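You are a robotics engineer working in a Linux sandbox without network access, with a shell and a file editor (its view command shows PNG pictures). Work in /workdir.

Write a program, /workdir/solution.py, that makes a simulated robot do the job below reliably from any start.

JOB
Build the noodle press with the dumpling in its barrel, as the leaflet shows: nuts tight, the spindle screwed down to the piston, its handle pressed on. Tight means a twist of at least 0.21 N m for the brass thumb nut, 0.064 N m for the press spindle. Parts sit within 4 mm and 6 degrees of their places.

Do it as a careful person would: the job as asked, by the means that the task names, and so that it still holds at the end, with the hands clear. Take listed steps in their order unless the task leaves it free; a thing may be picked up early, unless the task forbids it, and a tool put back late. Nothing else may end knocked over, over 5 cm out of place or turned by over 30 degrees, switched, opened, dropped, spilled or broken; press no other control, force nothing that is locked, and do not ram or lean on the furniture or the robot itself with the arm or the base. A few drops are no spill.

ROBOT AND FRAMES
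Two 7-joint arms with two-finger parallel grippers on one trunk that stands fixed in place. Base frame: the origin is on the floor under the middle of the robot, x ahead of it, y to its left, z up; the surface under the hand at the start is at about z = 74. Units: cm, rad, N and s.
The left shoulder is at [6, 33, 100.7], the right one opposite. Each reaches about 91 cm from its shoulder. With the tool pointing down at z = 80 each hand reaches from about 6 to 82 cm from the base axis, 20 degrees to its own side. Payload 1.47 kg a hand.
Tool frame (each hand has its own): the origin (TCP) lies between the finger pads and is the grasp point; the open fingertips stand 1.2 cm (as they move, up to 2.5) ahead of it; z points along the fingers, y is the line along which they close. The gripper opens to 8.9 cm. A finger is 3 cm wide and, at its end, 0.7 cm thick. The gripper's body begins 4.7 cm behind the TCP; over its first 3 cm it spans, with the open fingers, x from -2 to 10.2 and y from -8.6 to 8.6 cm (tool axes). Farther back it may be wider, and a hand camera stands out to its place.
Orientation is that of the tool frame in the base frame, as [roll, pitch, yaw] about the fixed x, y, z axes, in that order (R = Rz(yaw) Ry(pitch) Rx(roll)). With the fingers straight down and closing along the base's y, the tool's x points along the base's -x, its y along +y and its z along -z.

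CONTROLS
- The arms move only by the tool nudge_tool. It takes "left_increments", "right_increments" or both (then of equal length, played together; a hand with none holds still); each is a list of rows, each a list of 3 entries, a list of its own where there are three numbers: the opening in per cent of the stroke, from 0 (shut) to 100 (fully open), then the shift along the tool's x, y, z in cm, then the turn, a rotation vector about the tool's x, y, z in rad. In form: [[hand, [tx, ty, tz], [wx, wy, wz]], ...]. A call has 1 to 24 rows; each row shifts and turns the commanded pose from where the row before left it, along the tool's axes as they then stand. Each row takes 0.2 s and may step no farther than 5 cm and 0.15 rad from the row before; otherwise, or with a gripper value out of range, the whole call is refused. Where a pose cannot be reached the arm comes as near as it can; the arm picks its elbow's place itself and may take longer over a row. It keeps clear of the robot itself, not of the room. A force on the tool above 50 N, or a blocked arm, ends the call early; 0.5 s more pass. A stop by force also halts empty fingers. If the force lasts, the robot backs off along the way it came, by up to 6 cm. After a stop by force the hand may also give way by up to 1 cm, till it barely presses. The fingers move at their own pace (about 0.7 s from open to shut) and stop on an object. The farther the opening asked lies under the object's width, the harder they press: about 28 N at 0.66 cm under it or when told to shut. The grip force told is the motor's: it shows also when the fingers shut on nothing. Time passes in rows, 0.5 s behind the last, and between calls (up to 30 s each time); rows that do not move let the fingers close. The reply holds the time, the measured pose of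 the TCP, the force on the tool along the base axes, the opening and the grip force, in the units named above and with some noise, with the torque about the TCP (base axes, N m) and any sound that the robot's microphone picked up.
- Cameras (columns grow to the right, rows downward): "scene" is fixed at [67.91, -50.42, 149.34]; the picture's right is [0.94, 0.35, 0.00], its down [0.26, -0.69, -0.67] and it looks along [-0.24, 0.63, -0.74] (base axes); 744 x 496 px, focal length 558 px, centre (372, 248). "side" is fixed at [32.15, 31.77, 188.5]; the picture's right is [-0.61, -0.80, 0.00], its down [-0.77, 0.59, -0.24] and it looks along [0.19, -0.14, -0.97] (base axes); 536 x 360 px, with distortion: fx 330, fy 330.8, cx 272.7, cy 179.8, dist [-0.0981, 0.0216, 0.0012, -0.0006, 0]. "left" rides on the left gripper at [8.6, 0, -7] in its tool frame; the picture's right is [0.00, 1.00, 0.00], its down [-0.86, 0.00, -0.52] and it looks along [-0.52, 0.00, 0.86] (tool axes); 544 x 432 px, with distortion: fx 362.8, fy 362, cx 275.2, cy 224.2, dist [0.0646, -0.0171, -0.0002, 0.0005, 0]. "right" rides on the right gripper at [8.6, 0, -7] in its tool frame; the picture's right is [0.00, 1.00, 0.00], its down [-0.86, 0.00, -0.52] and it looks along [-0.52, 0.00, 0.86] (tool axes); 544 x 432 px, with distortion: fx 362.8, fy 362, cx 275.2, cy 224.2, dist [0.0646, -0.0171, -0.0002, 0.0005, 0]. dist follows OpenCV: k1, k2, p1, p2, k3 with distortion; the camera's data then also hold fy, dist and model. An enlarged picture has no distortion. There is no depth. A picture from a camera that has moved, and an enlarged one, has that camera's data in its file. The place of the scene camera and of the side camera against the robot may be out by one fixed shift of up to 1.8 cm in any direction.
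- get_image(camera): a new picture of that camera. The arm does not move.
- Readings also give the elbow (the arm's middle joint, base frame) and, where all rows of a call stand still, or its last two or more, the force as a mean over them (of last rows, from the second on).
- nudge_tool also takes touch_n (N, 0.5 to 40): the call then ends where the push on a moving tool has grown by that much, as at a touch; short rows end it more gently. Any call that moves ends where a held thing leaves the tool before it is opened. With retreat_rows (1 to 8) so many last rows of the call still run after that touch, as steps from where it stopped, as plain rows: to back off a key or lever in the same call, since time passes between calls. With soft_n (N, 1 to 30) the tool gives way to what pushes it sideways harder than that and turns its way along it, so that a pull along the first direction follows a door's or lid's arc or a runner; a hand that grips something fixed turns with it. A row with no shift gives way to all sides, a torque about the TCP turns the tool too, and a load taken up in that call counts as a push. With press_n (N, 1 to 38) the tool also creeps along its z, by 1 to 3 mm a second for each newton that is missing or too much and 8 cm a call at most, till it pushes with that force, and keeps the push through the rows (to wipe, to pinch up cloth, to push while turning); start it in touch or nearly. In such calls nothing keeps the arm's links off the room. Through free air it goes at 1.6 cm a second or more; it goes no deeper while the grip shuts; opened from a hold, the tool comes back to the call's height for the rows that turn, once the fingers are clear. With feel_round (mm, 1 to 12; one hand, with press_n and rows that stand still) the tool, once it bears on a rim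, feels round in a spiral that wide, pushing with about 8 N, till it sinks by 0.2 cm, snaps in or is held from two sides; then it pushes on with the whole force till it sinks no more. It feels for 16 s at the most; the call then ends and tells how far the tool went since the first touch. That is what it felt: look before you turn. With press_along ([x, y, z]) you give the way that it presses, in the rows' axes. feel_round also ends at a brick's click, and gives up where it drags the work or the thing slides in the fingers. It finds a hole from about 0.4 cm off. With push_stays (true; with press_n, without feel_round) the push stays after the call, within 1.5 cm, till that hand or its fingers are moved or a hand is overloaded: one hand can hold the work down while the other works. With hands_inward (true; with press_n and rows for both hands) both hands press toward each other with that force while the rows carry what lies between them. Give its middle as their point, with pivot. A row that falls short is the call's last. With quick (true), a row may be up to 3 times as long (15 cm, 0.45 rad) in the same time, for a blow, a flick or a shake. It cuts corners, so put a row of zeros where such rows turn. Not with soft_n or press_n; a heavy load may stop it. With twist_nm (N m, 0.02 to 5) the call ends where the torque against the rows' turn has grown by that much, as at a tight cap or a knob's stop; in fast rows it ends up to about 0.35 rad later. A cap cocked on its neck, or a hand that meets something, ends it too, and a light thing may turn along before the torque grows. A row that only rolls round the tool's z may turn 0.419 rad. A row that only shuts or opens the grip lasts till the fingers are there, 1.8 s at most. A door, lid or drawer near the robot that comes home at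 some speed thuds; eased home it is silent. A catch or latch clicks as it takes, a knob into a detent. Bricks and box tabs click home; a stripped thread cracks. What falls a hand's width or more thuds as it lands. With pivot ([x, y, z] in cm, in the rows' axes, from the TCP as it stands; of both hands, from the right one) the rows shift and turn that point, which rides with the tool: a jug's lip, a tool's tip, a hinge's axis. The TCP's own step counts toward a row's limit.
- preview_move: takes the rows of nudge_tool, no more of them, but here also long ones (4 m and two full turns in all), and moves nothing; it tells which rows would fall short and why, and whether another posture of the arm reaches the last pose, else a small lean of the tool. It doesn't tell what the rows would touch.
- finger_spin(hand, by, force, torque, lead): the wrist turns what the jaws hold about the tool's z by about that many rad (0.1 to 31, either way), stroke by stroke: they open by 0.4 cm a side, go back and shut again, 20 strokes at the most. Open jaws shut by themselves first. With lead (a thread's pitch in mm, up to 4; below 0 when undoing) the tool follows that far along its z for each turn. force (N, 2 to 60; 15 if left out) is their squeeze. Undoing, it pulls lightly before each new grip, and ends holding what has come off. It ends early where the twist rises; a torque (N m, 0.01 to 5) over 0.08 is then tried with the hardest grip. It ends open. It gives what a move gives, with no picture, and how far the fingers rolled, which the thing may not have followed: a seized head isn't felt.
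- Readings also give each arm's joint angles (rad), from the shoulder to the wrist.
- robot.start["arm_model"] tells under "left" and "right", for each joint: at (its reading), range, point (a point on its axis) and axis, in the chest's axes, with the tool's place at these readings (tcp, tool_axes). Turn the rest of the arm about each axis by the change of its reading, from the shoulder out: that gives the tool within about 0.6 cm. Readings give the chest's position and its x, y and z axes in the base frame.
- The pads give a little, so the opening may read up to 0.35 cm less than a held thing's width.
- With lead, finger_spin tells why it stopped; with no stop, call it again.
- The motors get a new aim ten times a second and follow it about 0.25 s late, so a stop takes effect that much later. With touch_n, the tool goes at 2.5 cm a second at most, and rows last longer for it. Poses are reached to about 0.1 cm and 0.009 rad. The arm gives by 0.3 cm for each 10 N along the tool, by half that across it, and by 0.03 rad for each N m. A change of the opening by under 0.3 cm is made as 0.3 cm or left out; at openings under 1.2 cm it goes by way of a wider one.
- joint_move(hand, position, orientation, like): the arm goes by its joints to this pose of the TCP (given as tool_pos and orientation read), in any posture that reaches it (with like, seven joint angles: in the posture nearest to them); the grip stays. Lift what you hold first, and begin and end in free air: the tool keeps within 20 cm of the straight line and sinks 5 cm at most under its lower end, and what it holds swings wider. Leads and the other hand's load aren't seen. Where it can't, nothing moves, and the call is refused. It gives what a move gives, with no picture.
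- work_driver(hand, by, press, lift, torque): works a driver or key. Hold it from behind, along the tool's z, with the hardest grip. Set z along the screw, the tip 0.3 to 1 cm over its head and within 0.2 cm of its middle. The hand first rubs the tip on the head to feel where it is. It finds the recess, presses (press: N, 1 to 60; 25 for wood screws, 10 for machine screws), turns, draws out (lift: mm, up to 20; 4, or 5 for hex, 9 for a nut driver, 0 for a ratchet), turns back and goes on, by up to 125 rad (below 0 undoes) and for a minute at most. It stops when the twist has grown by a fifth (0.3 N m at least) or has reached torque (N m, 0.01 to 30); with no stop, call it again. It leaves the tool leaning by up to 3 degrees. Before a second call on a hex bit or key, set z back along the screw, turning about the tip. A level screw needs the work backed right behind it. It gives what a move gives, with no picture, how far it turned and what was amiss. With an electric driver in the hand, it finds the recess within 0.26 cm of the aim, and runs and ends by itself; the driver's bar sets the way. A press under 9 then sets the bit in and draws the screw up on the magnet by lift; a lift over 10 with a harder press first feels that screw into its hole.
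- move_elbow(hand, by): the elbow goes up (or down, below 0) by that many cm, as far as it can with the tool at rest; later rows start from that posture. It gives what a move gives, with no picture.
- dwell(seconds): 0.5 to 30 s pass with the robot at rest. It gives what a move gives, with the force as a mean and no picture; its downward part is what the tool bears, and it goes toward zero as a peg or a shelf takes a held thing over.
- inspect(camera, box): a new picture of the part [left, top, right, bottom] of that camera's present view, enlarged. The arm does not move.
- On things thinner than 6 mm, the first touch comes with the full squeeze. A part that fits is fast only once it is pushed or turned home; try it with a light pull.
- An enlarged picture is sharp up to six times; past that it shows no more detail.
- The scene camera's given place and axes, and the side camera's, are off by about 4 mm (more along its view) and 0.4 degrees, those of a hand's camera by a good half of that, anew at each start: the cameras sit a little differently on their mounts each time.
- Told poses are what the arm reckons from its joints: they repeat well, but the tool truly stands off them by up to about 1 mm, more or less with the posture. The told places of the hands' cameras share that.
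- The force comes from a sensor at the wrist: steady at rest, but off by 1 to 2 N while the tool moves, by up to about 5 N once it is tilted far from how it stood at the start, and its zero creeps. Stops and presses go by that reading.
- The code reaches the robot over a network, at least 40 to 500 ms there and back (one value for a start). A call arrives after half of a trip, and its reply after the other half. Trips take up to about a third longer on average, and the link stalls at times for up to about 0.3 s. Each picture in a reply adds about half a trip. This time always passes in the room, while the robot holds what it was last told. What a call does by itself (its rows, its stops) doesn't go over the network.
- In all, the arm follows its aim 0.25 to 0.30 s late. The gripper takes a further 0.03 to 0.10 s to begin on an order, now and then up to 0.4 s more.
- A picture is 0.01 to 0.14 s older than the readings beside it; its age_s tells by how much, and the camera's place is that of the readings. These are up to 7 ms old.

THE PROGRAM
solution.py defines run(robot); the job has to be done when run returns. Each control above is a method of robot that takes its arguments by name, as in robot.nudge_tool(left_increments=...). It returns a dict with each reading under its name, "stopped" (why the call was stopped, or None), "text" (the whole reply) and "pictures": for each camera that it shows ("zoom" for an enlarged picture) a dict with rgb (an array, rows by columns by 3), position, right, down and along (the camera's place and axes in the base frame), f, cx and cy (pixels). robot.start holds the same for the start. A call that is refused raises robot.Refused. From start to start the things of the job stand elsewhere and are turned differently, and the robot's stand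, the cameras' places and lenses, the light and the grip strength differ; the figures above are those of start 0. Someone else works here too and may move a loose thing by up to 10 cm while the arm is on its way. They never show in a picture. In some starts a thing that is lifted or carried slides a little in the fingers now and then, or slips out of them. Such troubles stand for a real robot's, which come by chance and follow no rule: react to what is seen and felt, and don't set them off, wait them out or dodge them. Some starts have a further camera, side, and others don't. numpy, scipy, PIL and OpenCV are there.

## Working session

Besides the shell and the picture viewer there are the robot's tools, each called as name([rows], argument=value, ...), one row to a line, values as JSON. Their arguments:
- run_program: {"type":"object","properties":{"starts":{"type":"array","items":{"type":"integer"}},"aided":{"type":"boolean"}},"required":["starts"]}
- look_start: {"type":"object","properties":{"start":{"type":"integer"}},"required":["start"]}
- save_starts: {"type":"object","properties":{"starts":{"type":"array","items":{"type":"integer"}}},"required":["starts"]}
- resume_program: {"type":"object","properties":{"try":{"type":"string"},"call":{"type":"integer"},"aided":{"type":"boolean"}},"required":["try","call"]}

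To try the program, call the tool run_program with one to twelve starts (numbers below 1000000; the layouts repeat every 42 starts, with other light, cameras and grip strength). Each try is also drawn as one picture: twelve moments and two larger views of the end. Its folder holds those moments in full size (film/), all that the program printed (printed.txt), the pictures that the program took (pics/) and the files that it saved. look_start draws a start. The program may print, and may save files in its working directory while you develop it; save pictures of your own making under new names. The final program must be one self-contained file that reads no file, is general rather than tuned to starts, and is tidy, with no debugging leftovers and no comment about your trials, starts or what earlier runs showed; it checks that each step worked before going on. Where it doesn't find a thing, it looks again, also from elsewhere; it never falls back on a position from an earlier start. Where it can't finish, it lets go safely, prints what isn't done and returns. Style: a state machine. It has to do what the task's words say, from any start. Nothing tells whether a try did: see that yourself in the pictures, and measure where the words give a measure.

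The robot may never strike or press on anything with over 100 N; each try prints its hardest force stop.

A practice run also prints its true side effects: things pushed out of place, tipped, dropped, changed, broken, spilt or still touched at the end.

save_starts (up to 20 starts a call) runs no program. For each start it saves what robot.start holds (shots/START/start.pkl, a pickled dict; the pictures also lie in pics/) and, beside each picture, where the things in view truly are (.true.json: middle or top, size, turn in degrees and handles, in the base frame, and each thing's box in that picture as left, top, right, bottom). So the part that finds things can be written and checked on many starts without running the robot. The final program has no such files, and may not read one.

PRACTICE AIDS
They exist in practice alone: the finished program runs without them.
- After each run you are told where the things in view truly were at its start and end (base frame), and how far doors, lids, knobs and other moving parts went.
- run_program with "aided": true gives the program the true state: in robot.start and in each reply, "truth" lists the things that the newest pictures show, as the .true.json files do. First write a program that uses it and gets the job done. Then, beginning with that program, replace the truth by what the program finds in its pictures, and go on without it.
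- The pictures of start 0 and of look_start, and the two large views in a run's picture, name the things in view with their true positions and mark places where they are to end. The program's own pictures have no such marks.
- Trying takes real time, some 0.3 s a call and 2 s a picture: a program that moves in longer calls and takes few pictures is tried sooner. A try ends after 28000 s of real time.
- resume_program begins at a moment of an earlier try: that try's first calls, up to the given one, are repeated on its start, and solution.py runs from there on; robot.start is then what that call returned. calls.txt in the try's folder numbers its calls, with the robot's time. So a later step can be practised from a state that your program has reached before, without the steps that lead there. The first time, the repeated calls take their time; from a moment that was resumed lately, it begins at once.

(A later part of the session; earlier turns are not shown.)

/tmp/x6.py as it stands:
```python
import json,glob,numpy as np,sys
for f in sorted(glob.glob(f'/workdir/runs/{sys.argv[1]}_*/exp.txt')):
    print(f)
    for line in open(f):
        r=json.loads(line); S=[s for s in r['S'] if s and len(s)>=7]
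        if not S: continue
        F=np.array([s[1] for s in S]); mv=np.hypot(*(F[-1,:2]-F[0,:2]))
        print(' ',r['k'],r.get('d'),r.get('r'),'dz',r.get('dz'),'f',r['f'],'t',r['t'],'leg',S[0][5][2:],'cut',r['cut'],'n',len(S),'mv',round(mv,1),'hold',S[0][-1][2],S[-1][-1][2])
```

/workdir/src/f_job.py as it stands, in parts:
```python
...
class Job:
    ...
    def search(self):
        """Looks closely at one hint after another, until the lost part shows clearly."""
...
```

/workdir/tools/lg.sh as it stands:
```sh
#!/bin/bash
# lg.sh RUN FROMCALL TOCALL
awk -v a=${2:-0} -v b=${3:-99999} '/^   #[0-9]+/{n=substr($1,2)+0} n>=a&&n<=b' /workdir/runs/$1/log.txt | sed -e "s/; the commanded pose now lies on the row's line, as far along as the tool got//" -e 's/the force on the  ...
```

```bash
cd /workdir; bash tools/lg.sh 057_start133 60 94 | cut -c1-230
```

```text
 #60 [132.8] L nudge 1 {touch_n: 7} p[58.59 19.94 94.34] f[-0.3 0.6 -1.5] t[-0.06 -0.05 0.] w0.8 g28.4 q[-0.14 1.79 0.74] 
 track leg d[-0.01 -0.02 0.] r[0.12 -0.01 -0.] -> [58.7 19.9 78.05] yaw 90.1 like 0.62
 track foot+ d[0.02 -0.03 -0.] r[0. 0. 0.04] -> [51.33 19.89 74.] yaw -0.0 like 0.77
SEAT leg call 61 t 133 
 #62 [134.6] L nudge 3 {touch_n: 7} p[58.46 19.95 94.03] f[-0.3 0.5 -1.9] t[-0.05 -0.05 0.01] w0.8 g27.8 q[-0.13 1.8 0.74] 
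 #63 [138.3] L nudge 16 {touch_n: 5} p[58.47 19.91 92.45] f[-0.2 0.2 -1.2] t[-0.04 -0.03 0.] w0.8 g28.2 q[-0.13 1.82 0.74] 
 #64 [141.1] L nudge 14 {touch_n: 4} p[58.51 19.93 91.8] f[-0.2 0.1 0.4] t[-0.03 -0.04 -0.01] w0.8 g27.8 q[-0.13 1.83 0.73] stopped in row 11 : TOUCH
 #65 [142.9] L nudge 6 p[58.53 19.97 91.79] f[-0.4 0.3 3.5] t[-0.05 0.01 0.] w0.8 g27.8 q[-0.14 1.84 0.78] 
 gap 0.00
RELEASE leg call 65 t 143 
 #66 [145.9] L nudge 6 p[58.44 19.94 100.29] f[-0.1 0.3 0.1] t[-0.03 -0.01 -0.01] w5.5 g0.1 q[-0.13 1.67 0.79] 
CHECK leg call 66 t 146 
 #68 [148.1] L nudge 7 p[55.44 18.28 109.51] f[0.2 0.3 0.2] t[-0.08 0.01 -0.02] w5.5 g0.1 q[-0.04 1.97 1.09] 
 track foot+ d[-0.03 0.03 -0.] r[0. 0. -0.43] -> [51.3 19.92 74.] yaw -0.5 like 0.77
 track leg d[-0. 0.04 -0.19] r[0.18 -0.02 0.] -> [58.5 19.9 75.31] yaw -0.5 like 0.71
CHOOSE leg call 69 t 148 
REACH leg call 69 t 148 left lean 15 facing 285->195 
 #70 [150.1] L nudge 1 p[55.39 18.33 109.49] f[0.1 0.2 -0.1] t[-0.06 -0.01 0.] w5.5 g0.0 q[-0.04 1.98 1.09] 
 #71 [154.1] L nudge 17 p[61.54 -3.46 102.28] f[0. 0. 0.] t[0.01 0. 0.] w5.5 g0.1 q[0.08 1.23 -0.82] 
 track leg d[0.13 -0.2 0.] r[0. 0. 0.] -> [62.28 -6.14 74.5] yaw 0.0 like 0.68
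 #73 [155.7] L nudge 3 p[61.63 -3.78 99.4] f[0.2 0. 0.1] t[0.02 0.03 0.] w5.5 g0.0 q[0.08 1.29 -0.82] 
 track leg d[0. -0.01 0.] r[0. 0. 0.] -> [62.28 -6.15 74.5] yaw 0.0 like 0.68
GRASP leg call 74 t 156 
 #75 [160.3] L nudge 19 {touch_n: 7} p[62.26 -5.87 91.03] f[0.1 -0.3 0.1] t[0.05 0.01 0.] w5.5 g0.0 q[0.05 1.35 -0.84] 
 #76 [161.5] L nudge 1 p[62.23 -5.89 91.02] f[-0.4 -0.3 0.1] t[-0.01 0.03 0.01] w0.77 g27.7 q[0.06 1.36 -0.84] 
 #77 [163.1] L nudge 5 p[62.18 -5.82 94.56] f[0.1 -0.2 -1.8] t[0.04 0.01 0.] w0.77 g27.9 q[0.06 1.31 -0.83] 
ALIGN leg call 77 t 163 
 #78 [166.1] L nudge 12 p[47.67 26.36 99.22] f[0.2 -0.4 -2.2] t[0.03 0.02 0.] w0.77 g27.7 q[-0.14 2.36 -0.78] 
 track leg d[0.05 -0.1 -0.01] r[-0.4 -0.37 -0.] -> [47.93 26.12 82.69] yaw 29.6 like 0.62
 track foot+ d[0.05 0.01 -0.] r[0. 0. 0.33] -> [51.36 19.93 74.] yaw -0.1 like 0.75
 #80 [170.0] L nudge 14 {touch_n: 7} p[47.56 26.43 94.58] f[0.1 -0.3 -1.4] t[0.05 0.01 0.01] w0.77 g28.0 q[-0.15 2.46 -0.81] 
 track leg d[-0. 0.07 -0.03] r[-0.14 -0.22 0.] -> [47.77 26.19 78.02] yaw 29.8 like 0.63
 track foot+ d[0.02 0.02 -0.] r[0. 0. 0.02] -> [51.37 19.96 74.] yaw -0.1 like 0.76
SEAT leg call 81 t 170 
 #82 [171.8] L nudge 3 {touch_n: 7} p[47.64 26.42 94.33] f[0. 0.3 -1.8] t[-0.04 -0.01 0.] w0.77 g28.0 q[-0.15 2.46 -0.82] 
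 #83 [175.6] L nudge 16 {touch_n: 5} p[47.5 26.45 92.75] f[0.3 -0.1 -1.4] t[0.01 0.03 0.01] w0.77 g27.5 q[-0.15 2.49 -0.83] 
 #84 [178.7] L nudge 15 {touch_n: 4} p[47.53 26.4 92.02] f[-0.2 -0.3 0.2] t[0.03 0.02 0.02] w0.77 g27.8 q[-0.15 2.5 -0.84] stopped in row 13 : TOUCH
 #85 [180.5] L nudge 6 p[47.55 26.48 92.03] f[-0.2 -1. 3.6] t[-0.09 -0.04 0.03] w0.77 g27.9 q[-0.14 2.5 -0.79] 
 gap -0.02
RELEASE leg call 85 t 180 
 #86 [183.5] L nudge 6 p[45.86 28.06 100.21] f[0.1 0. -0.3] t[-0.01 0.01 0.01] w5.5 g0.0 q[-0.14 2.4 -0.74] 
CHECK leg call 86 t 184 
 #88 [185.3] L nudge 5 p[48.23 27.31 109.63] f[0.3 -0.2 -0.3] t[0. 0.01 0.01] w5.5 g0.0 q[-0.28 2.25 -0.99] 
 track foot+ d[-1.28 0.81 -0.] r[0. 0. 1.59] -> [50.09 20.77 74.] yaw 1.5 like 0.40
 jump foot [-1.28 0.81 -0.] in CHECK (call 89)
 track leg d[0. 0. 0.] r[0. 0. 0.] -> [46.33 26.91 75.5] yaw 121.5 like 0.00
 #90 [190.5] L nudge 18 p[54.58 34.19 110.96] f[-0.2 0.1 0.3] t[0. -0.02 0.] w5.5 g0.0 q[0.02 1.59 0.7] 
 #92 [194.3] L nudge 15 p[52.02 17.46 110.99] f[0.1 0.1 0.1] t[-0.01 0.02 0.01] w5.5 g0.0 q[0.2 1.59 -0.7] 
 track leg d[0.67 0.05 1.37] r[-16.53 4.37 0.35] -> [47. 26.96 76.87] yaw 121.8 like 0.35
 jump leg [0.67 0.05 1.37] in CHECK (call 93)
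TROUBLE it is not in its place
RECOVER leg call 93 t 194 
SEARCH leg call 93 t 194 
 #94 [195.9] L nudge 1 p[52.02 17.49 110.99] f[0.1 0.1 0.3] t[-0.01 0.03 0.] w8.9 g0.0 q[0.2 1.59 -0.7] 
```

```bash
cd /workdir; bash tools/lg.sh 057_start139 58 92 | cut -c1-230; echo; bash tools/lg.sh 057_start135 98 110 | cut -c1-230
```

```text
 #58 [149.9] L nudge 22 {touch_n: 7} p[62.52 25.33 94.7] f[0. 0. -1.4] t[0.01 0. 0.01] w0.8 g28.0 q[0.08 1.95 -0.45] 
 track leg d[-0.01 -0.01 -0.02] r[-0.16 -0.23 -0.] -> [62.75 25.25 78.05] yaw 2.7 like 0.67
SEAT leg call 59 t 150 
 #60 [152.1] L nudge 3 {touch_n: 7} p[62.52 25.28 94.39] f[0. 0. -1.6] t[0.01 -0.01 0.01] w0.8 g27.7 q[0.08 1.96 -0.45] 
 #61 [156.2] L nudge 16 {touch_n: 5} p[62.43 25.4 92.89] f[0.4 -0.5 -1.6] t[-0.03 -0.03 0.] w0.8 g28.1 q[0.08 1.98 -0.46] 
 #62 [159.5] L nudge 15 {touch_n: 4} p[62.47 25.36 92.07] f[0.3 -0.1 0.5] t[0.01 0.01 0.01] w0.8 g27.4 q[0.09 1.99 -0.46] stopped in row 12 : TOUCH
 #63 [161.6] L nudge 6 p[62.39 25.4 92.08] f[0.8 -0.4 2.5] t[0.04 -0.09 0.02] w0.8 g27.9 q[0.08 2. -0.41] 
 gap -0.06
RELEASE leg call 63 t 162 
 #64 [164.7] L nudge 6 p[60.24 26.35 100.32] f[0.2 -0.1 -0.3] t[0.02 0.02 0.] w5.44 g0.1 q[0.07 1.96 -0.41] 
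CHECK leg call 64 t 165 
 #66 [167.3] L nudge 6 p[59.32 25.57 109.37] f[-0.1 -0.2 -0.1] t[0.02 -0.02 0.02] w5.48 g0.1 q[0.11 2.07 -0.01] 
 track foot+ d[0.04 -0.02 -0.] r[0. 0. 0.03] -> [55.58 24.89 74.] yaw 2.7 like 0.76
 track leg d[0. -0.01 0.01] r[-0.06 0.07 0.] -> [62.77 25.21 75.51] yaw 2.7 like 0.65
CHOOSE leg call 67 t 167 
REACH leg call 67 t 167 left lean 15 facing 300->300 
 #68 [170.1] L nudge 1 p[59.32 25.57 109.37] f[-0.3 -0.1 -0.2] t[0.01 -0.05 0.02] w5.48 g0.0 q[0.11 2.07 -0.01] 
 #69 [173.2] L nudge 11 p[65.96 1.17 102.36] f[0.2 -0.5 0.1] t[0.08 0.02 0.01] w5.44 g0.1 q[0.27 1.18 -0.57] 
 track leg d[-0.05 -0.06 0.] r[0. 0. 0.] -> [67.18 -1.07 74.5] yaw 0.0 like 0.59
 #71 [175.4] L nudge 3 p[65.96 1.1 99.39] f[0.4 -0.3 -0.1] t[0.05 0.05 0.] w5.44 g0.0 q[0.27 1.26 -0.57] 
 track leg d[-0.01 -0.02 0.] r[0. 0. 0.] -> [67.17 -1.1 74.5] yaw 0.0 like 0.59
GRASP leg call 72 t 175 
 #73 [181.0] L nudge 19 {touch_n: 7} p[67.05 -0.89 91.11] f[0. -0.1 0.] t[0.02 -0.01 0.02] w5.48 g0.0 q[0.26 1.31 -0.56] 
 #74 [182.5] L nudge 1 p[67.04 -0.89 91.12] f[0.2 0.1 0.] t[0.01 -0.01 0.] w0.8 g27.8 q[0.26 1.31 -0.56] 
 #75 [184.4] L nudge 5 p[67.01 -0.86 94.58] f[0.3 -0.1 -1.5] t[0.02 0.05 -0.01] w0.8 g27.8 q[0.26 1.25 -0.56] 
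ALIGN leg call 75 t 184 
 #76 [189.2] L nudge 19 p[54.29 29.34 99.27] f[0.1 -0.2 -1.9] t[0.03 0.01 0.] w0.8 g27.5 q[-0.09 2.04 1.4] 
 track leg d[-0.02 0.12 0.03] r[0.09 0.18 0.] -> [54.43 29.7 82.68] yaw 122.5 like 0.47
 track foot+ d[-0. 0. -0.] r[0. 0. -0.09] -> [55.57 24.9 74.] yaw 2.6 like 0.73
 #78 [195.6] L nudge 22 {touch_n: 7} p[51.61 30.62 94.65] f[0. 0.1 -1.7] t[-0.03 -0.01 -0.01] w0.8 g28.4 q[-0.1 2.22 1.43] 
 track leg d[-0.05 0.05 0.02] r[-0.03 0.25 -0.] -> [51.58 30.92 78.07] yaw 122.9 like 0.64
 track foot+ d[-0.04 -0.02 -0.] r[0. 0. 0.05] -> [55.54 24.88 74.] yaw 2.6 like 0.74
SEAT leg call 79 t 196 
 #80 [198.0] L nudge 3 {touch_n: 7} p[51.59 30.46 94.27] f[0. -0.2 -1.7] t[0.01 0. -0.01] w0.8 g27.8 q[-0.09 2.23 1.44] 
 #81 [201.9] L nudge 15 {touch_n: 5} p[51.59 30.51 92.74] f[0.3 -0.1 -1.9] t[0.01 0.04 0.] w0.8 g28.4 q[-0.09 2.25 1.45] 
 #82 [205.1] L nudge 15 {touch_n: 4} p[51.64 30.52 92.07] f[-0.2 -0.1 0.1] t[0.02 -0.01 -0.01] w0.8 g27.7 q[-0.09 2.26 1.46] stopped in row 11 : TOUCH
 #83 [207.2] L nudge 6 p[51.67 30.51 92.06] f[-0.2 0.6 3.] t[0.07 0.04 0.06] w0.8 g27.4 q[-0.09 2.24 1.51] 
 gap -0.01
RELEASE leg call 83 t 207 
 #84 [210.1] L nudge 6 p[50.67 28.44 100.26] f[-0.3 0.4 -0.4] t[-0.05 -0.04 -0.03] w5.44 g0.0 q[-0.05 2.12 1.49] 
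CHECK leg call 84 t 210 
 #86 [212.7] L nudge 5 p[54.46 29.65 110.01] f[0.2 0.1 0.1] t[-0.02 0.02 -0.01] w5.44 g0.1 q[-0.05 1.69 1.55] 
 track foot+ d[-0.77 0.88 -0.] r[0. 0. -4.45] -> [54.77 25.76 74.] yaw -1.8 like 0.31
 jump foot [-0.77 0.88 -0.] in CHECK (call 87)
 track leg d[0. 0. 0.] r[0. 0. 0.] -> [51.37 32.11 75.5] yaw 118.2 like 0.00
 #88 [216.8] L nudge 8 p[58.55 40.37 110.97] f[0.1 0.3 -0.1] t[-0.05 0. 0.] w5.44 g0.0 q[-0.2 1.37 0.69] 
 #90 [221.4] L nudge 15 p[58.35 23.54 110.93] f[0. -0.2 0.] t[0.03 -0.01 0.] w5.44 g0.1 q[0.07 1.37 -0.7] 
 track leg d[0. 0. 0.] r[0. 0. 0.] -> [51.37 32.11 75.5] yaw 118.2 like 0.00
TROUBLE it is not in its place
RECOVER leg call 91 t 221 
SEARCH leg call 91 t 221 
 #92 [223.8] L nudge 1 p[58.34 23.56 110.94] f[0.2 0. 0.1] t[0.01 0.02 0.] w8.84 g0.2 q[0.07 1.38 -0.7] 

 #98 [214.8] R nudge 13 p[42.62 13.77 98.94] f[0. -0.3 -1.7] t[0.05 0. 0.] w0.82 g28.0 q[0.48 1.42 -0.02] 
 track leg d[-0.01 0.06 -0.] r[0.14 -0.22 -0.] -> [42.59 13.81 82.65] yaw 60.1 like 0.49
 track foot+ d[-0.21 0.09 -0.] r[0. 0. -0.09] -> [46.14 20.04 74.] yaw -0.1 like 0.80
 #100 [218.9] R nudge 14 {touch_n: 7} p[42.64 13.81 94.37] f[-0.2 0.1 -1.7] t[-0.01 -0.03 0.01] w0.82 g28.5 q[0.47 1.53 0.01] 
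 track leg d[-0.03 0.01 0.] r[0.01 -0.2 -0.] -> [42.77 13.77 78.08] yaw 60.1 like 0.52
 track foot+ d[-0. -0.01 -0.] r[0. 0. 0.19] -> [46.14 20.03 74.] yaw 0.0 like 0.79
SEAT leg call 101 t 219 
 #102 [220.9] R nudge 3 {touch_n: 7} p[42.56 13.78 94.] f[0.2 0.2 -1.5] t[-0.03 0.04 0.] w0.82 g27.7 q[0.47 1.53 0.01] 
 #103 [224.8] R nudge 16 {touch_n: 5} p[42.6 13.81 92.54] f[-0.1 -0.1 -1.5] t[0.01 -0.01 0.] w0.82 g27.9 q[0.46 1.55 0.01] 
 #104 [227.8] R nudge 15 {touch_n: 4} p[42.58 13.83 91.77] f[-0.3 0.2 0.3] t[-0.05 -0.04 0.] w0.82 g28.4 q[0.46 1.56 0.01] stopped in row 12 : TOUCH
 #105 [229.7] R nudge 6 p[42.59 13.82 91.77] f[-0.3 0. 2.9] t[-0.04 -0.05 0.02] w0.82 g28.2 q[0.47 1.57 -0.04] 
 gap -0.02
RELEASE leg call 105 t 230 
 #106 [232.6] R nudge 6 p[42.5 13.86 100.33] f[-0.4 0.3 -0.1] t[-0.04 -0.05 -0.01] w5.5 g0.0 q[0.48 1.38 -0.06] 
CHECK leg call 106 t 233 
 #108 [235.0] R nudge 7 p[42.66 14.75 109.67] f[-0.2 -0.1 -0.1] t[0.05 -0.06 -0.03] w5.5 g0.1 q[0.5 1.83 0.02] 
 track foot+ d[0.03 -0. -0.] r[0. 0. -0.04] -> [46.17 20.02 74.] yaw 0.0 like 0.69
 track leg d[-0.01 -0.09 -0.16] r[0.07 -0.23 -0.] -> [42.57 13.7 75.34] yaw -120.0 like 0.55
 track leg d[0.02 0.03 -0.04] r[0.18 -0.05 -0.] -> [42.59 26.29 75.46] yaw 120.0 like 0.54
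 track leg d[0.01 -0.04 0.49] r[0.51 -3.59 -0.02] -> [53.39 19.98 75.99] yaw -0.0 like 0.38
TROUBLE it is not in its place
RECOVER leg call 109 t 235 
SEARCH leg call 109 t 235 
 #110 [237.8] L nudge 1 p[43.93 59.01 109.88] f[0.1 0.1 0.1] t[0. 0. -0.01] w8.89 g0.1 q[-0.27 1.73 0.01] 
```

```bash
cd /workdir; cat /tmp/v.py; ls runs/057_start133/pics | sed -n 1,60p | tr '\n' ' '; grep -n "get_image" runs/057_start133/calls.txt | sed -n 1,40p | cut -c1-80 | tail -14
```

```text
from vis import *
run=sys.argv[1]; ns=list(map(int,sys.argv[2:])); L=looks(run); ims=[]
for n in ns:
    job,arm,v=getlook(L[n]); ims.append(draw(v,job.scene.loose+job.scene.press,k=1.2))
sheet(ims,3,'/tmp/o.png')
000_left.json 000_left.png 000_right.json 000_right.png 000_scene.json 000_scene.png 000_side.json 000_side.png 008_right.json 008_right.png 013_left.json 013_left.png 015_left.json 015_left.png 021_right.json 021_right.png 025_right.json 025_right.png 028_right.json 028_right.png 032_left.json 032_left.png 036_left.json 036_left.png 039_left.json 039_left.png 043_left.json 043_left.png 045_left.json 045_left.png 052_left.json 052_left.png 055_left.json 055_left.png 061_left.json 061_left.png 063_left.json 063_left.png 067_left.json 067_left.png 069_left.json 069_left.png 076_left.json 076_left.png 080_left.json 080_left.png 087_left.json 087_left.png 089_left.json 089_left.png 093_left.json 093_left.png 095_left.json 095_left.png 101_left.json 101_left.png 104_left.json 104_left.png 111_left.json 111_left.png 89:89 185.4 s get_image
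91:91 190.6 s get_image
93:93 194.3 s get_image
96:96 200.4 s get_image
98:98 205.1 s get_image
100:100 208.7 s get_image
103:103 215.5 s get_image
105:105 219.3 s get_image
108:108 227.1 s get_image
110:110 231.9 s get_image
112:112 235.4 s get_image
116:116 245.1 s get_image
118:118 249.9 s get_image
120:120 253.4 s get_image
```

```bash
cd /workdir; PYTHONPATH=tools:$PYTHONPATH python3 /tmp/v.py 057_start133 81 87 89 91 93 96 && cp /tmp/o.png /tmp/o133.png; PYTHONPATH=tools:$PYTHONPATH python3 /tmp/v.py 057_start139 79 85 87 89 91 94 && cp /tmp/o.png /tmp/o139.png
```

```text
(no output)
```

View /tmp/o133.png

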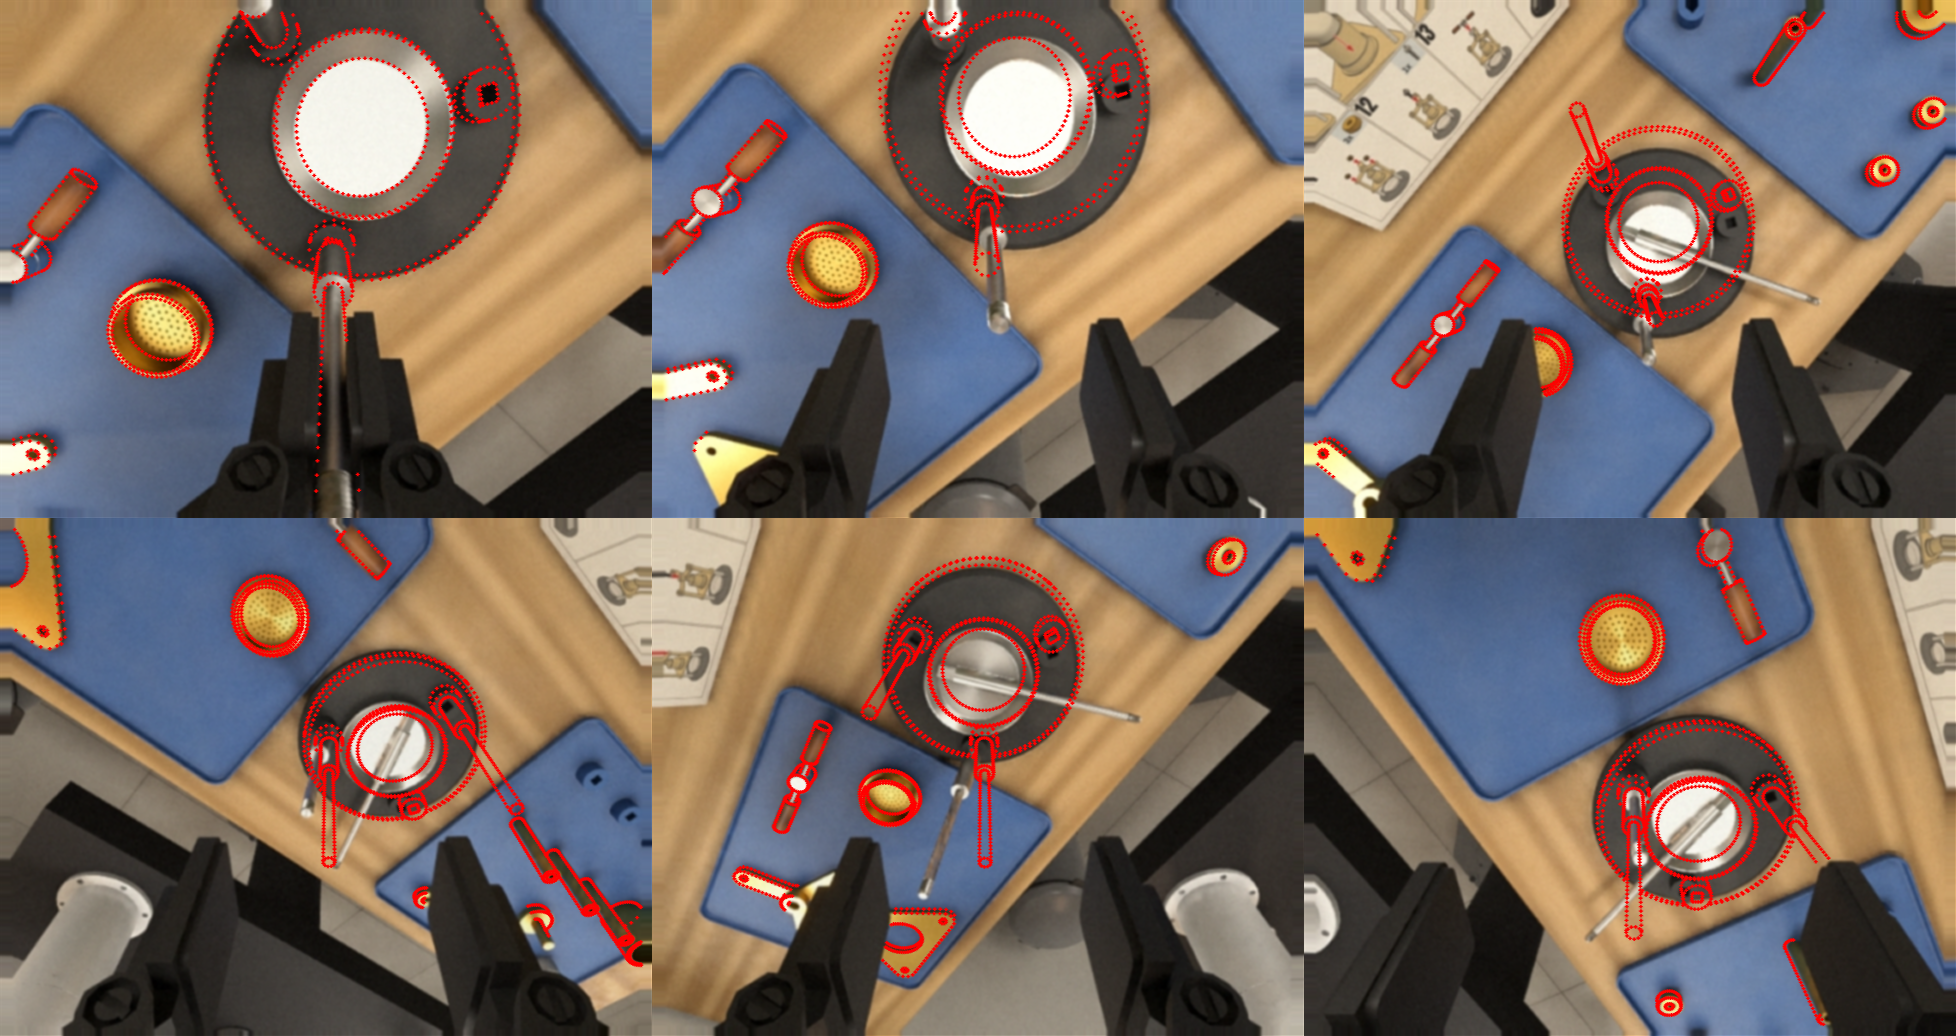

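View /tmp/o139.png

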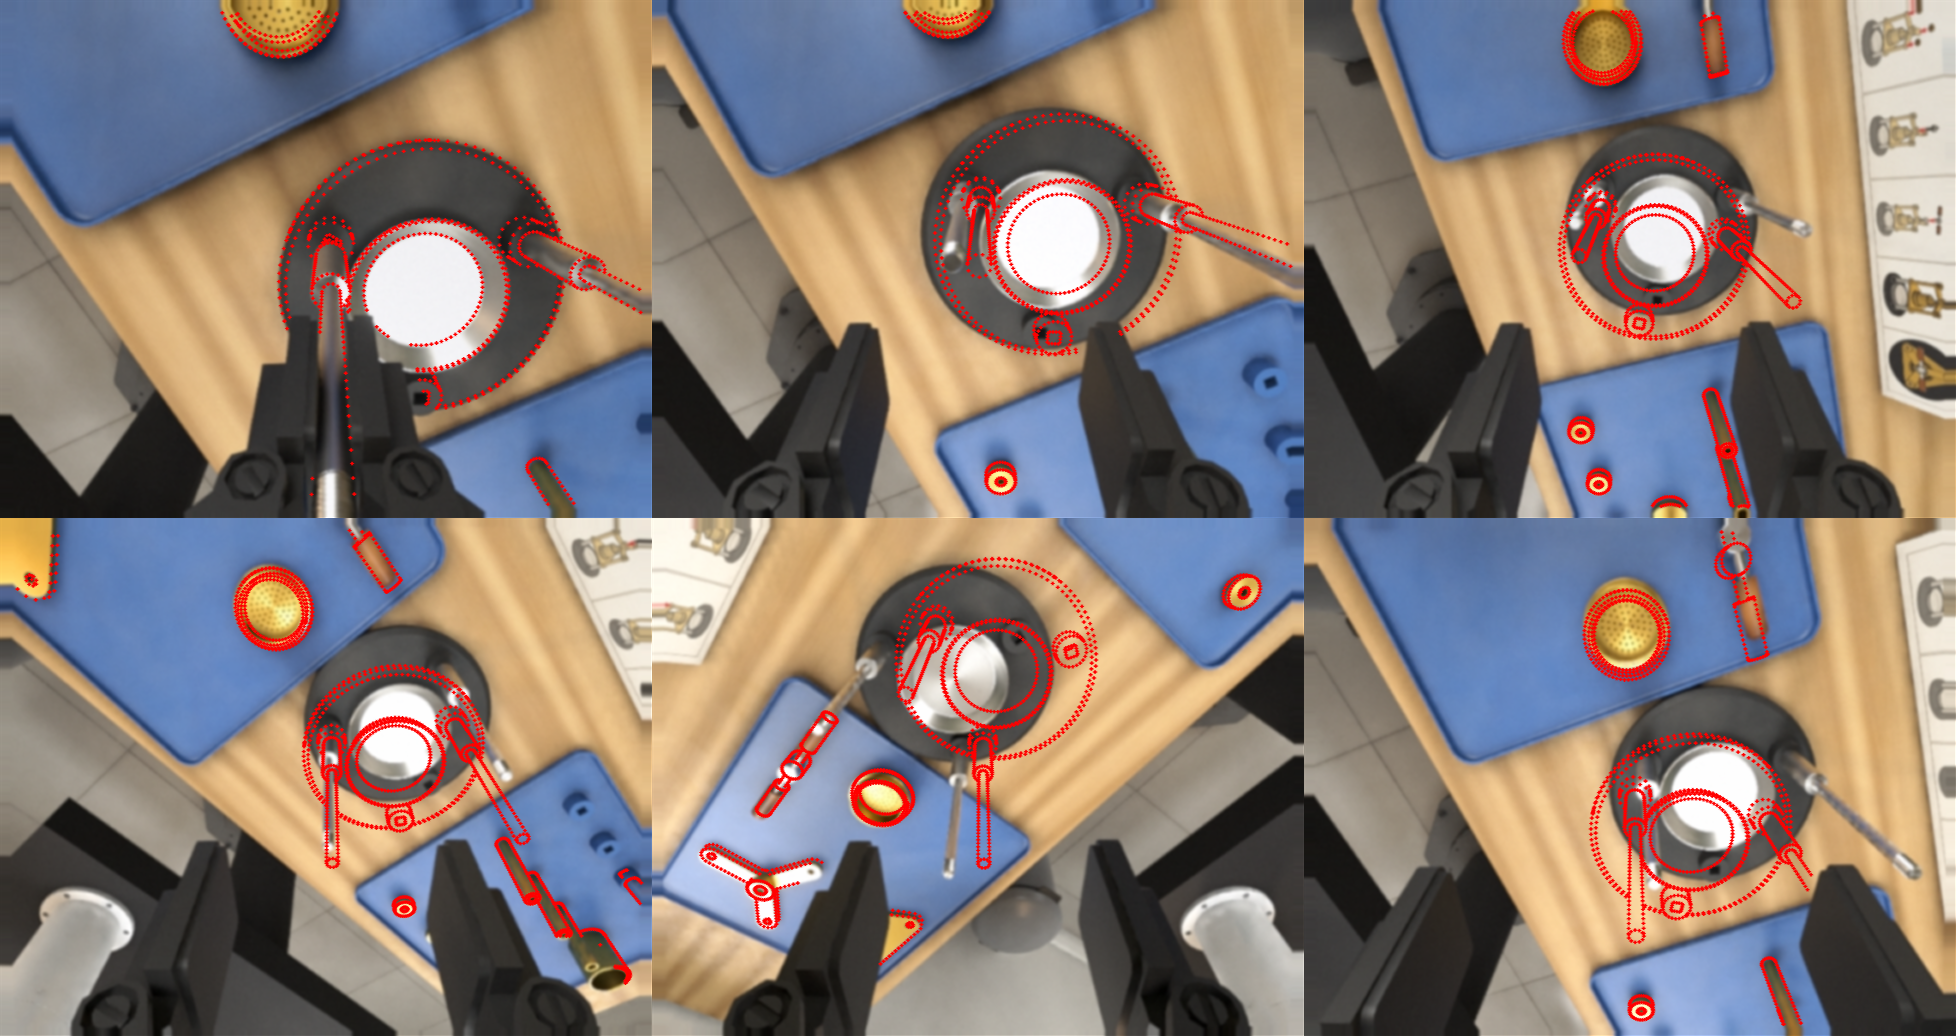

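```bash
cd /workdir; for r in $(ls runs | cut -c1-3 | sort -u); do d=$(ls -d runs/${r}_* | head -1); n=$(ls -d runs/${r}_* | wc -l); echo "$r n=$n $(grep -A5 'def free_peg' $d/solution.py | grep -E 'for angle' | tr -s ' ')"; done | tail -32; cat dev/x8.py; cat tools/lg.sh
```

```text
026 n=1 
027 n=4 
028 n=4 
029 n=4 
030 n=6 
031 n=1 
032 n=12 
033 n=12 
034 n=12 
035 n=1 
036 n=1 
037 n=1 
038 n=1 
039 n=1 
040 n=1 
041 n=12 
042 n=6 
043 n=5 
044 n=2 
045 n=10 
046 n=1  for angle in (0, 0.1, 0.1, 0.055, 0.055, 0.055)])
047 n=12  for angle in (0, 0.1, 0.1, 0.055, 0.055, 0.055)])
048 n=1  for angle in (0, 0.1, 0.1, 0.055, 0.055, 0.055)])
049 n=1  for angle in (0, 0.1, 0.1, 0.055, 0.055, 0.055)])
050 n=1  for angle in (0, 0.1, 0.1, 0.055, 0.055, 0.055)])
051 n=10  for angle in (0, 0.1, 0.1, 0.055, 0.055, 0.055)])
052 n=12  for angle in (0, 0.1, 0.1, 0.055, 0.055, 0.055)])
053 n=12  for angle in (0, 0.1, 0.1, 0.043, 0.043, 0.043)])
054 n=1  for angle in (0, 0.1, 0.1, 0.043, 0.043, 0.043)])
055 n=12  for angle in (0, 0.1, 0.1, 0.043, 0.043, 0.043)])
056 n=1  for angle in (0, 0.1, 0.1, 0.043, 0.043, 0.043)])
057 n=12  for angle in (0, 0.1, 0.1, 0.043, 0.043, 0.043)])

def experiment(job):
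    import json
    arm, step, link = job.arm, job.step, job.link
    rng = np.random.default_rng(int(link.reply['clock'] * 1000))
    out = open('exp.txt', 'w')
    def truth():
        T = link.reply.get('truth', [])
        f = [t for t in T if t['name'].endswith('foot')]
        if not f: return None
        f = f[0]; near = [t for t in T if t['name'].split()[-1] in ('dish', 'leg') and np.hypot(*(np.array(t['centre']) - f['centre'])[:2]) < 10]
        near.sort(key=lambda t: t['name'])
        return [round(link.reply['clock'], 1)] + [[*t['centre'], t['yaw'], t['tilt']] for t in [f] + near]
    def fpose(T): return upright([*T[1][:2], 74], rad(T[1][3]))
    link.call('get_image', camera='scene'); T0 = truth()
    F0, seat0 = fpose(T0), arm.pose
    tip0 = tip = arm.load.pose.p.copy(); arm.load = None
    try:
      for k in range(97):
        v = k % 4; rec = dict(k=k, v=v, lean=job.plan.take.lean)
        if k:
            T = truth()
            if not T or len(T) < 4: link.call('get_image', camera='scene'); T = truth()
            if len(T) < 4 or T[3][4] > 3 or T[1][4] > 0: break
            M = fpose(T) @ F0.inverse(); seat = M @ seat0; tip = M(tip0); near = seat @ Pose(-step.back * UP)
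            arm.follow([*arm.between(arm.pose, near), *arm.between(near, seat, 2.5), seat, seat])
            arm.grip(0)
            if arm.width < 0.5: break
            seat = arm.pose
            d = np.r_[rng.normal(0, 0.05, 2), 0]; r = rng.normal(0, [0.005, 0.005, 0.02]); rec['d'], rec['r'] = d.round(2).tolist(), (r * 57.3).round(1).tolist()
            goal = Pose(tip + d, rot(r)) @ Pose(-tip) @ seat
            arm.follow([seat + 0.9 * UP, goal + 0.9 * UP, goal + 0.3 * UP]); rec['stop'] = arm.creep(-1.0 * UP, 4, 0.1)
            rec['dz'] = round(arm.pose.p[2] - seat.p[2], 2)
        rec['f0'], rec['t0'], rec['T0'] = arm.reading('ft_force'), arm.reading('ft_torque'), truth()
        here, axis = arm.pose, upright(tip)
        def turned(a, dz): return axis @ upright(dz * UP, a) @ axis.inverse() @ here
        if v == 0: way = [turned(0, -0.2), turned(0.1, -0.2), turned(0.1, -0.2), turned(0.055, -0.2)]
        if v == 1: way = [turned(0.1, 0), turned(0.1, 0), turned(0.055, 0)]
        if v == 2: way = [turned(0.1, -0.1), turned(0.1, -0.1)]
        if v == 3: way = [turned(0, -0.3), turned(0, -0.6)]
        arm.follow(way + way[-1:] * 2)
        rec['f'], rec['t'] = arm.reading('ft_force'), arm.reading('ft_torque')
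        S = [truth()]
        arm.asked = 5.5
        arm.follow([arm.pose, arm.pose, *arm.between(arm.pose, arm.pose @ Pose(-step.back * UP), 2.5)]); S.append(truth())
        for _ in range(12):
            if S[-1] and S[-2] and S[-1][1:3] == S[-2][1:3]: break
            link.call('dwell', seconds=0.5); S.append(truth())
        rec['S'] = S
        print(json.dumps(rec), file=out, flush=True)
    except Trouble as e: print(e)
    print('cycles', k, 'clock', link.reply['clock'])
#!/bin/bash
# lg.sh RUN FROMCALL TOCALL
awk -v a=${2:-0} -v b=${3:-99999} '/^   #[0-9]+/{n=substr($1,2)+0} n>=a&&n<=b' /workdir/runs/$1/log.txt | sed -e "s/; the commanded pose now lies on the row's line, as far along as the tool got//" -e 's/the force on the tool changed by as much as was asked/TOUCH/' -e 's/; the commanded pose is now the measured one//' -e 's/  */ /g' -e 's/\[ /[/g' -e 's/ \]/]/g' -e 's/(\(left\|right\) hand)//' -e "s/'//g"| grep -v "get_i"
```

```bash
cd /workdir; cat > tools/legs.py <<'EOF'
import glob,re,os,sys,numpy as np
def vec(s): return np.array([float(x) for x in s.split()])
rows=[]
for r in sys.argv[1:]:
  for d in sorted(glob.glob(f'/workdir/runs/{r}_*')):
    if not os.path.exists(d+'/log.txt'): continue
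    L=open(d+'/log.txt').read().split('\n'); k=0; plan=''
    for i,l in enumerate(L):
        if l.startswith('REACH leg'): plan=' '.join(l.split()[6:])
        if l.startswith('RELEASE leg'):
            k+=1
            last=[x for x in L[i-4:i] if ' nudge ' in x]
            if not last: continue
            m=re.search(r'f\[(.*?)\] t\[(.*?)\]',last[-1]); f,t=vec(m.group(1)),vec(m.group(2))
            m0=re.search(r'f\[(.*?)\] t\[(.*?)\]',L[i+1]); 
            f0,t0=(vec(m0.group(1)),vec(m0.group(2))) if m0 else (0*f,0*t)
            ft=next((x for x in L[i:i+8] if 'track foot' in x),None)
            if not ft: continue
            m=re.search(r'd\[(.*?)\] r\[(.*?)\].*like (.*)',ft); dd,rr=vec(m.group(1)),vec(m.group(2))
            bad=any(x.startswith('TROUBLE') for x in L[i:i+14])
            rows.append((os.path.basename(d),k,plan,f-f0,t-t0,np.hypot(*dd[:2]),rr[2],float(m.group(3)),bad))
np.set_printoptions(precision=2,suppress=True)
print(len(rows),'releases')
for r in rows:
    if r[5]>0.25 or abs(r[6])>0.6 or r[8]: print(r[0],r[1],r[2].ljust(32),r[3],r[4],f'{r[5]:.2f} {r[6]:.1f} {r[7]}',r[8])
for k in (1,2,3): print(k,sum(r[1]==k for r in rows),sum(r[1]==k and (r[5]>0.3 or r[8]) for r in rows))
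EOF
python3 tools/legs.py 04 041 042 043 044 045 046 047 048 049 050 051 052 053 055 057
```

```text
176 releases
047_start85 3 right lean 0 facing 345->165     [ 0.3 -0.4  2.9] [-0.05 -0.01  0.  ] 0.06 1.0 0.64 False
052_start102 2 left lean 30 facing 300->300     [ 0.1 -0.6  3.7] [0.04 0.02 0.03] 0.76 4.9 0.52 True
053_start113 2 right lean 15 facing 315->315    [-1.3 -0.5  3.6] [-0.03  0.18  0.01] 0.07 0.6 0.68 False
053_start114 2 left lean 0 facing 300->210      [0.7 0.3 4.2] [ 0.06 -0.08  0.01] 0.10 -0.9 0.71 False
055_start124 2 right lean 0 facing 60->330      [-0.4  1.3  3. ] [-0.01  0.04  0.02] 0.09 0.7 0.57 True
055_start124 4 right lean 0 facing 0->180       [0.5 0.2 2.2] [ 0.08 -0.1   0.02] 0.30 0.8 0.57 False
057_start133 2 left lean 15 facing 285->195     [-0.3 -1.   3.9] [-0.08 -0.05  0.02] 1.51 1.6 0.4 False
057_start135 3 right lean 0 facing 0->180       [ 0.1 -0.3  3. ] [0.   0.   0.03] 0.03 -0.0 0.69 True
057_start139 2 left lean 15 facing 300->300     [0.1 0.2 3.4] [0.12 0.08 0.09] 1.17 -4.5 0.31 False
057_start139 3 left lean 0 facing 0->270        [0.  0.7 2.8] [ 0.02 -0.05 -0.01] 0.02 -0.1 0.62 True
1 60 0
2 58 4
3 56 2
```

```bash
cd /workdir; ls runs/*/exp.txt | tr '\n' ' '; echo; wc -l runs/*/exp.txt | tail -30; head -c 1500 runs/051_start*/exp.txt | head -20; ls tools
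```

```text
runs/033_start0/exp.txt runs/033_start1/exp.txt runs/033_start10/exp.txt runs/033_start11/exp.txt runs/033_start13/exp.txt runs/033_start2/exp.txt runs/033_start3/exp.txt runs/033_start5/exp.txt runs/033_start6/exp.txt runs/033_start7/exp.txt runs/033_start8/exp.txt runs/033_start9/exp.txt runs/034_start10/exp.txt runs/034_start16/exp.txt runs/034_start17/exp.txt runs/034_start18/exp.txt runs/034_start19/exp.txt runs/034_start20/exp.txt runs/034_start21/exp.txt runs/034_start22/exp.txt runs/034_start23/exp.txt runs/034_start24/exp.txt runs/034_start26/exp.txt runs/034_start7/exp.txt runs/042_start27/exp.txt runs/042_start28/exp.txt runs/042_start30/exp.txt runs/042_start33/exp.txt runs/042_start34/exp.txt runs/042_start39/exp.txt runs/043_start27/exp.txt runs/043_start28/exp.txt runs/043_start30/exp.txt runs/043_start34/exp.txt runs/043_start39/exp.txt runs/044_start27/exp.txt runs/044_start28/exp.txt runs/045_start10/exp.txt runs/045_start17/exp.txt runs/045_start18/exp.txt runs/045_start20/exp.txt runs/045_start23/exp.txt runs/045_start26/exp.txt runs/045_start27/exp.txt runs/045_start33/exp.txt runs/045_start7/exp.txt 
    85 runs/034_start20/exp.txt
    85 runs/034_start21/exp.txt
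    48 runs/034_start22/exp.txt
    85 runs/034_start23/exp.txt
    71 runs/034_start24/exp.txt
    85 runs/034_start26/exp.txt
    85 runs/034_start7/exp.txt
     0 runs/042_start27/exp.txt
     0 runs/042_start28/exp.txt
     0 runs/042_start30/exp.txt
     0 runs/042_start33/exp.txt
     0 runs/042_start34/exp.txt
     0 runs/042_start39/exp.txt
    10 runs/043_start27/exp.txt
     6 runs/043_start28/exp.txt
     4 runs/043_start30/exp.txt
    11 runs/043_start34/exp.txt
    14 runs/043_start39/exp.txt
    37 runs/044_start27/exp.txt
    37 runs/044_start28/exp.txt
    97 runs/045_start10/exp.txt
    49 runs/045_start17/exp.txt
    97 runs/045_start18/exp.txt
    97 runs/045_start20/exp.txt
    72 runs/045_start23/exp.txt
    30 runs/045_start26/exp.txt
    87 runs/045_start27/exp.txt
    78 runs/045_start33/exp.txt
    84 runs/045_start7/exp.txt
  2087 total
build.py
cam.py
close_eval.py
close_sets.py
dry.py
dump.py
ed.py
kin.py
lay.py
legs.py
lg.sh
log.sh
mont.py
plan42.py
rings.py
seats.py
vis.pyhead: cannot open 'runs/051_start*/exp.txt' for reading: No such file or directory
```

```bash
cd /workdir; cat dev/x7.py | head -60; cat dev/x6.py | head -40
```

```text
def experiment(job):
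    arm, step, link = job.arm, job.step, job.link
    def truth():
        T = link.reply.get('truth', [])
        f = [t for t in T if t['name'].endswith('foot')]
        if not f: return None
        f = f[0]; near = [t for t in T if t['name'].split()[-1] in ('leg',) and np.hypot(*(np.array(t['centre']) - f['centre'])[:2]) < 10]
        return [[*t['centre'], t['yaw'], t['tilt']] for t in [f] + near]
    seat = arm.pose; axis = upright(arm.load.pose.p)
    def turned(a, dz): return axis @ upright(dz * UP, a) @ axis.inverse() @ seat
    out = open('exp.txt', 'w')
    def show(tag):
        print(tag, 'yaw', round(rotvec(arm.pose.R @ seat.R.T)[2], 3), 'tip', (arm.load.pose.p - axis.p).round(2), 'f', arm.reading('ft_force'), 't', arm.reading('ft_torque'), truth(), file=out, flush=True)
    show('start')
    for dz in (-0.2,):
        for a in [0, .02, .04, .06, .08, .10, .12, .10, .08, .06, .04, .02, 0, -.02, -.04, -.06, -.08, -.10, -.12, -.09, -.06, -.03, 0]:
            g = turned(a, dz); arm.follow([g, g, g]); show(f'{a} {dz}')
    for d in [0.1, 0.2, 0.3, 0.4, 0.5, 0.3, 0.1, 0, -0.1, -0.2, -0.3, -0.4, -0.5]:
        g = seat + [d, 0, 0.3]; arm.follow([g, g, g]); show(f'x {d}')
def hand_points(tool, width):
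    """Points all through a hand."""
    cube = np.array(list(itertools.product(*[np.linspace(0, 1, 4)] * 3)))
    return tool(np.concatenate([low + cube * (high - low) for low, high in hand_boxes(width)]))


def plan_steadying(arm, scene, busy):
    foot, points, best = scene.press[0], scene.obstacles(*scene.press[:2]), (-math.inf, None)
    spots = [foot.pose(polar(7.7, k * THIRD + rad(angle), 1.4)) for k in range(3) for angle in (40, 60, 80)]
    options = [(spot, tool_axes(arm.azimuth(spot) + rad(turn), rad(lean)))
               for spot, turn, lean in itertools.product(spots, range(-100, 101, 25), (20, 35, 50))]
    tools = [Pose(spot - R @ [-1.5, 0, fingertip(0)], R) for spot, R in options]
    dish = scene.press[1].skin
    for tool, slack in zip(tools, np.minimum(arm.slack(tools), arm.slack([tool + 5 * UP for tool in tools]))):
        if slack > 0 and clearance(dish, tool, 0) > 0.6:
            gap = min(clearance(points, tool + rise * UP, 0) for rise in (0, 5))
            apart = norm(hand_points(tool, 0)[::3, None] - busy[::3], axis=-1).min()
            worth = min(apart, 12) + 2 * gap + 3 * min(slack, 0.5)
            if gap > 1.5 and apart > 4 and worth > best[0]:
                best = (worth, tool, gap, apart, slack)
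    return best


def experiment(job):
    import json
    arm, step, link, scene = job.arm, job.step, job.link, job.scene
    other = job.arms[arm is job.arms[0]]
    rng = np.random.default_rng(int(link.reply['clock'] * 1000))
    out = open('exp.txt', 'w')
    def truth():
        T = link.reply.get('truth', [])
        f = [t for t in T if t['name'].endswith('foot')]
        if not f: return None
        f = f[0]; near = [t for t in T if t['name'].split()[-1] in ('dish', 'leg')]
        near.sort(key=lambda t: t['name'])
        return [round(link.reply['clock'], 1)] + [[*t['centre'], t['yaw'], t['tilt']] for t in [f] + near] + [other.reading('ft_force')]
    def fpose(T): return upright([*T[1][:2], 74], rad(T[1][3]))
    link.call('get_image', camera='scene'); T0 = truth(); print('T0', T0)
    F0, seat0 = fpose(T0), arm.pose
    tip0 = arm.load.pose.p.copy()
```

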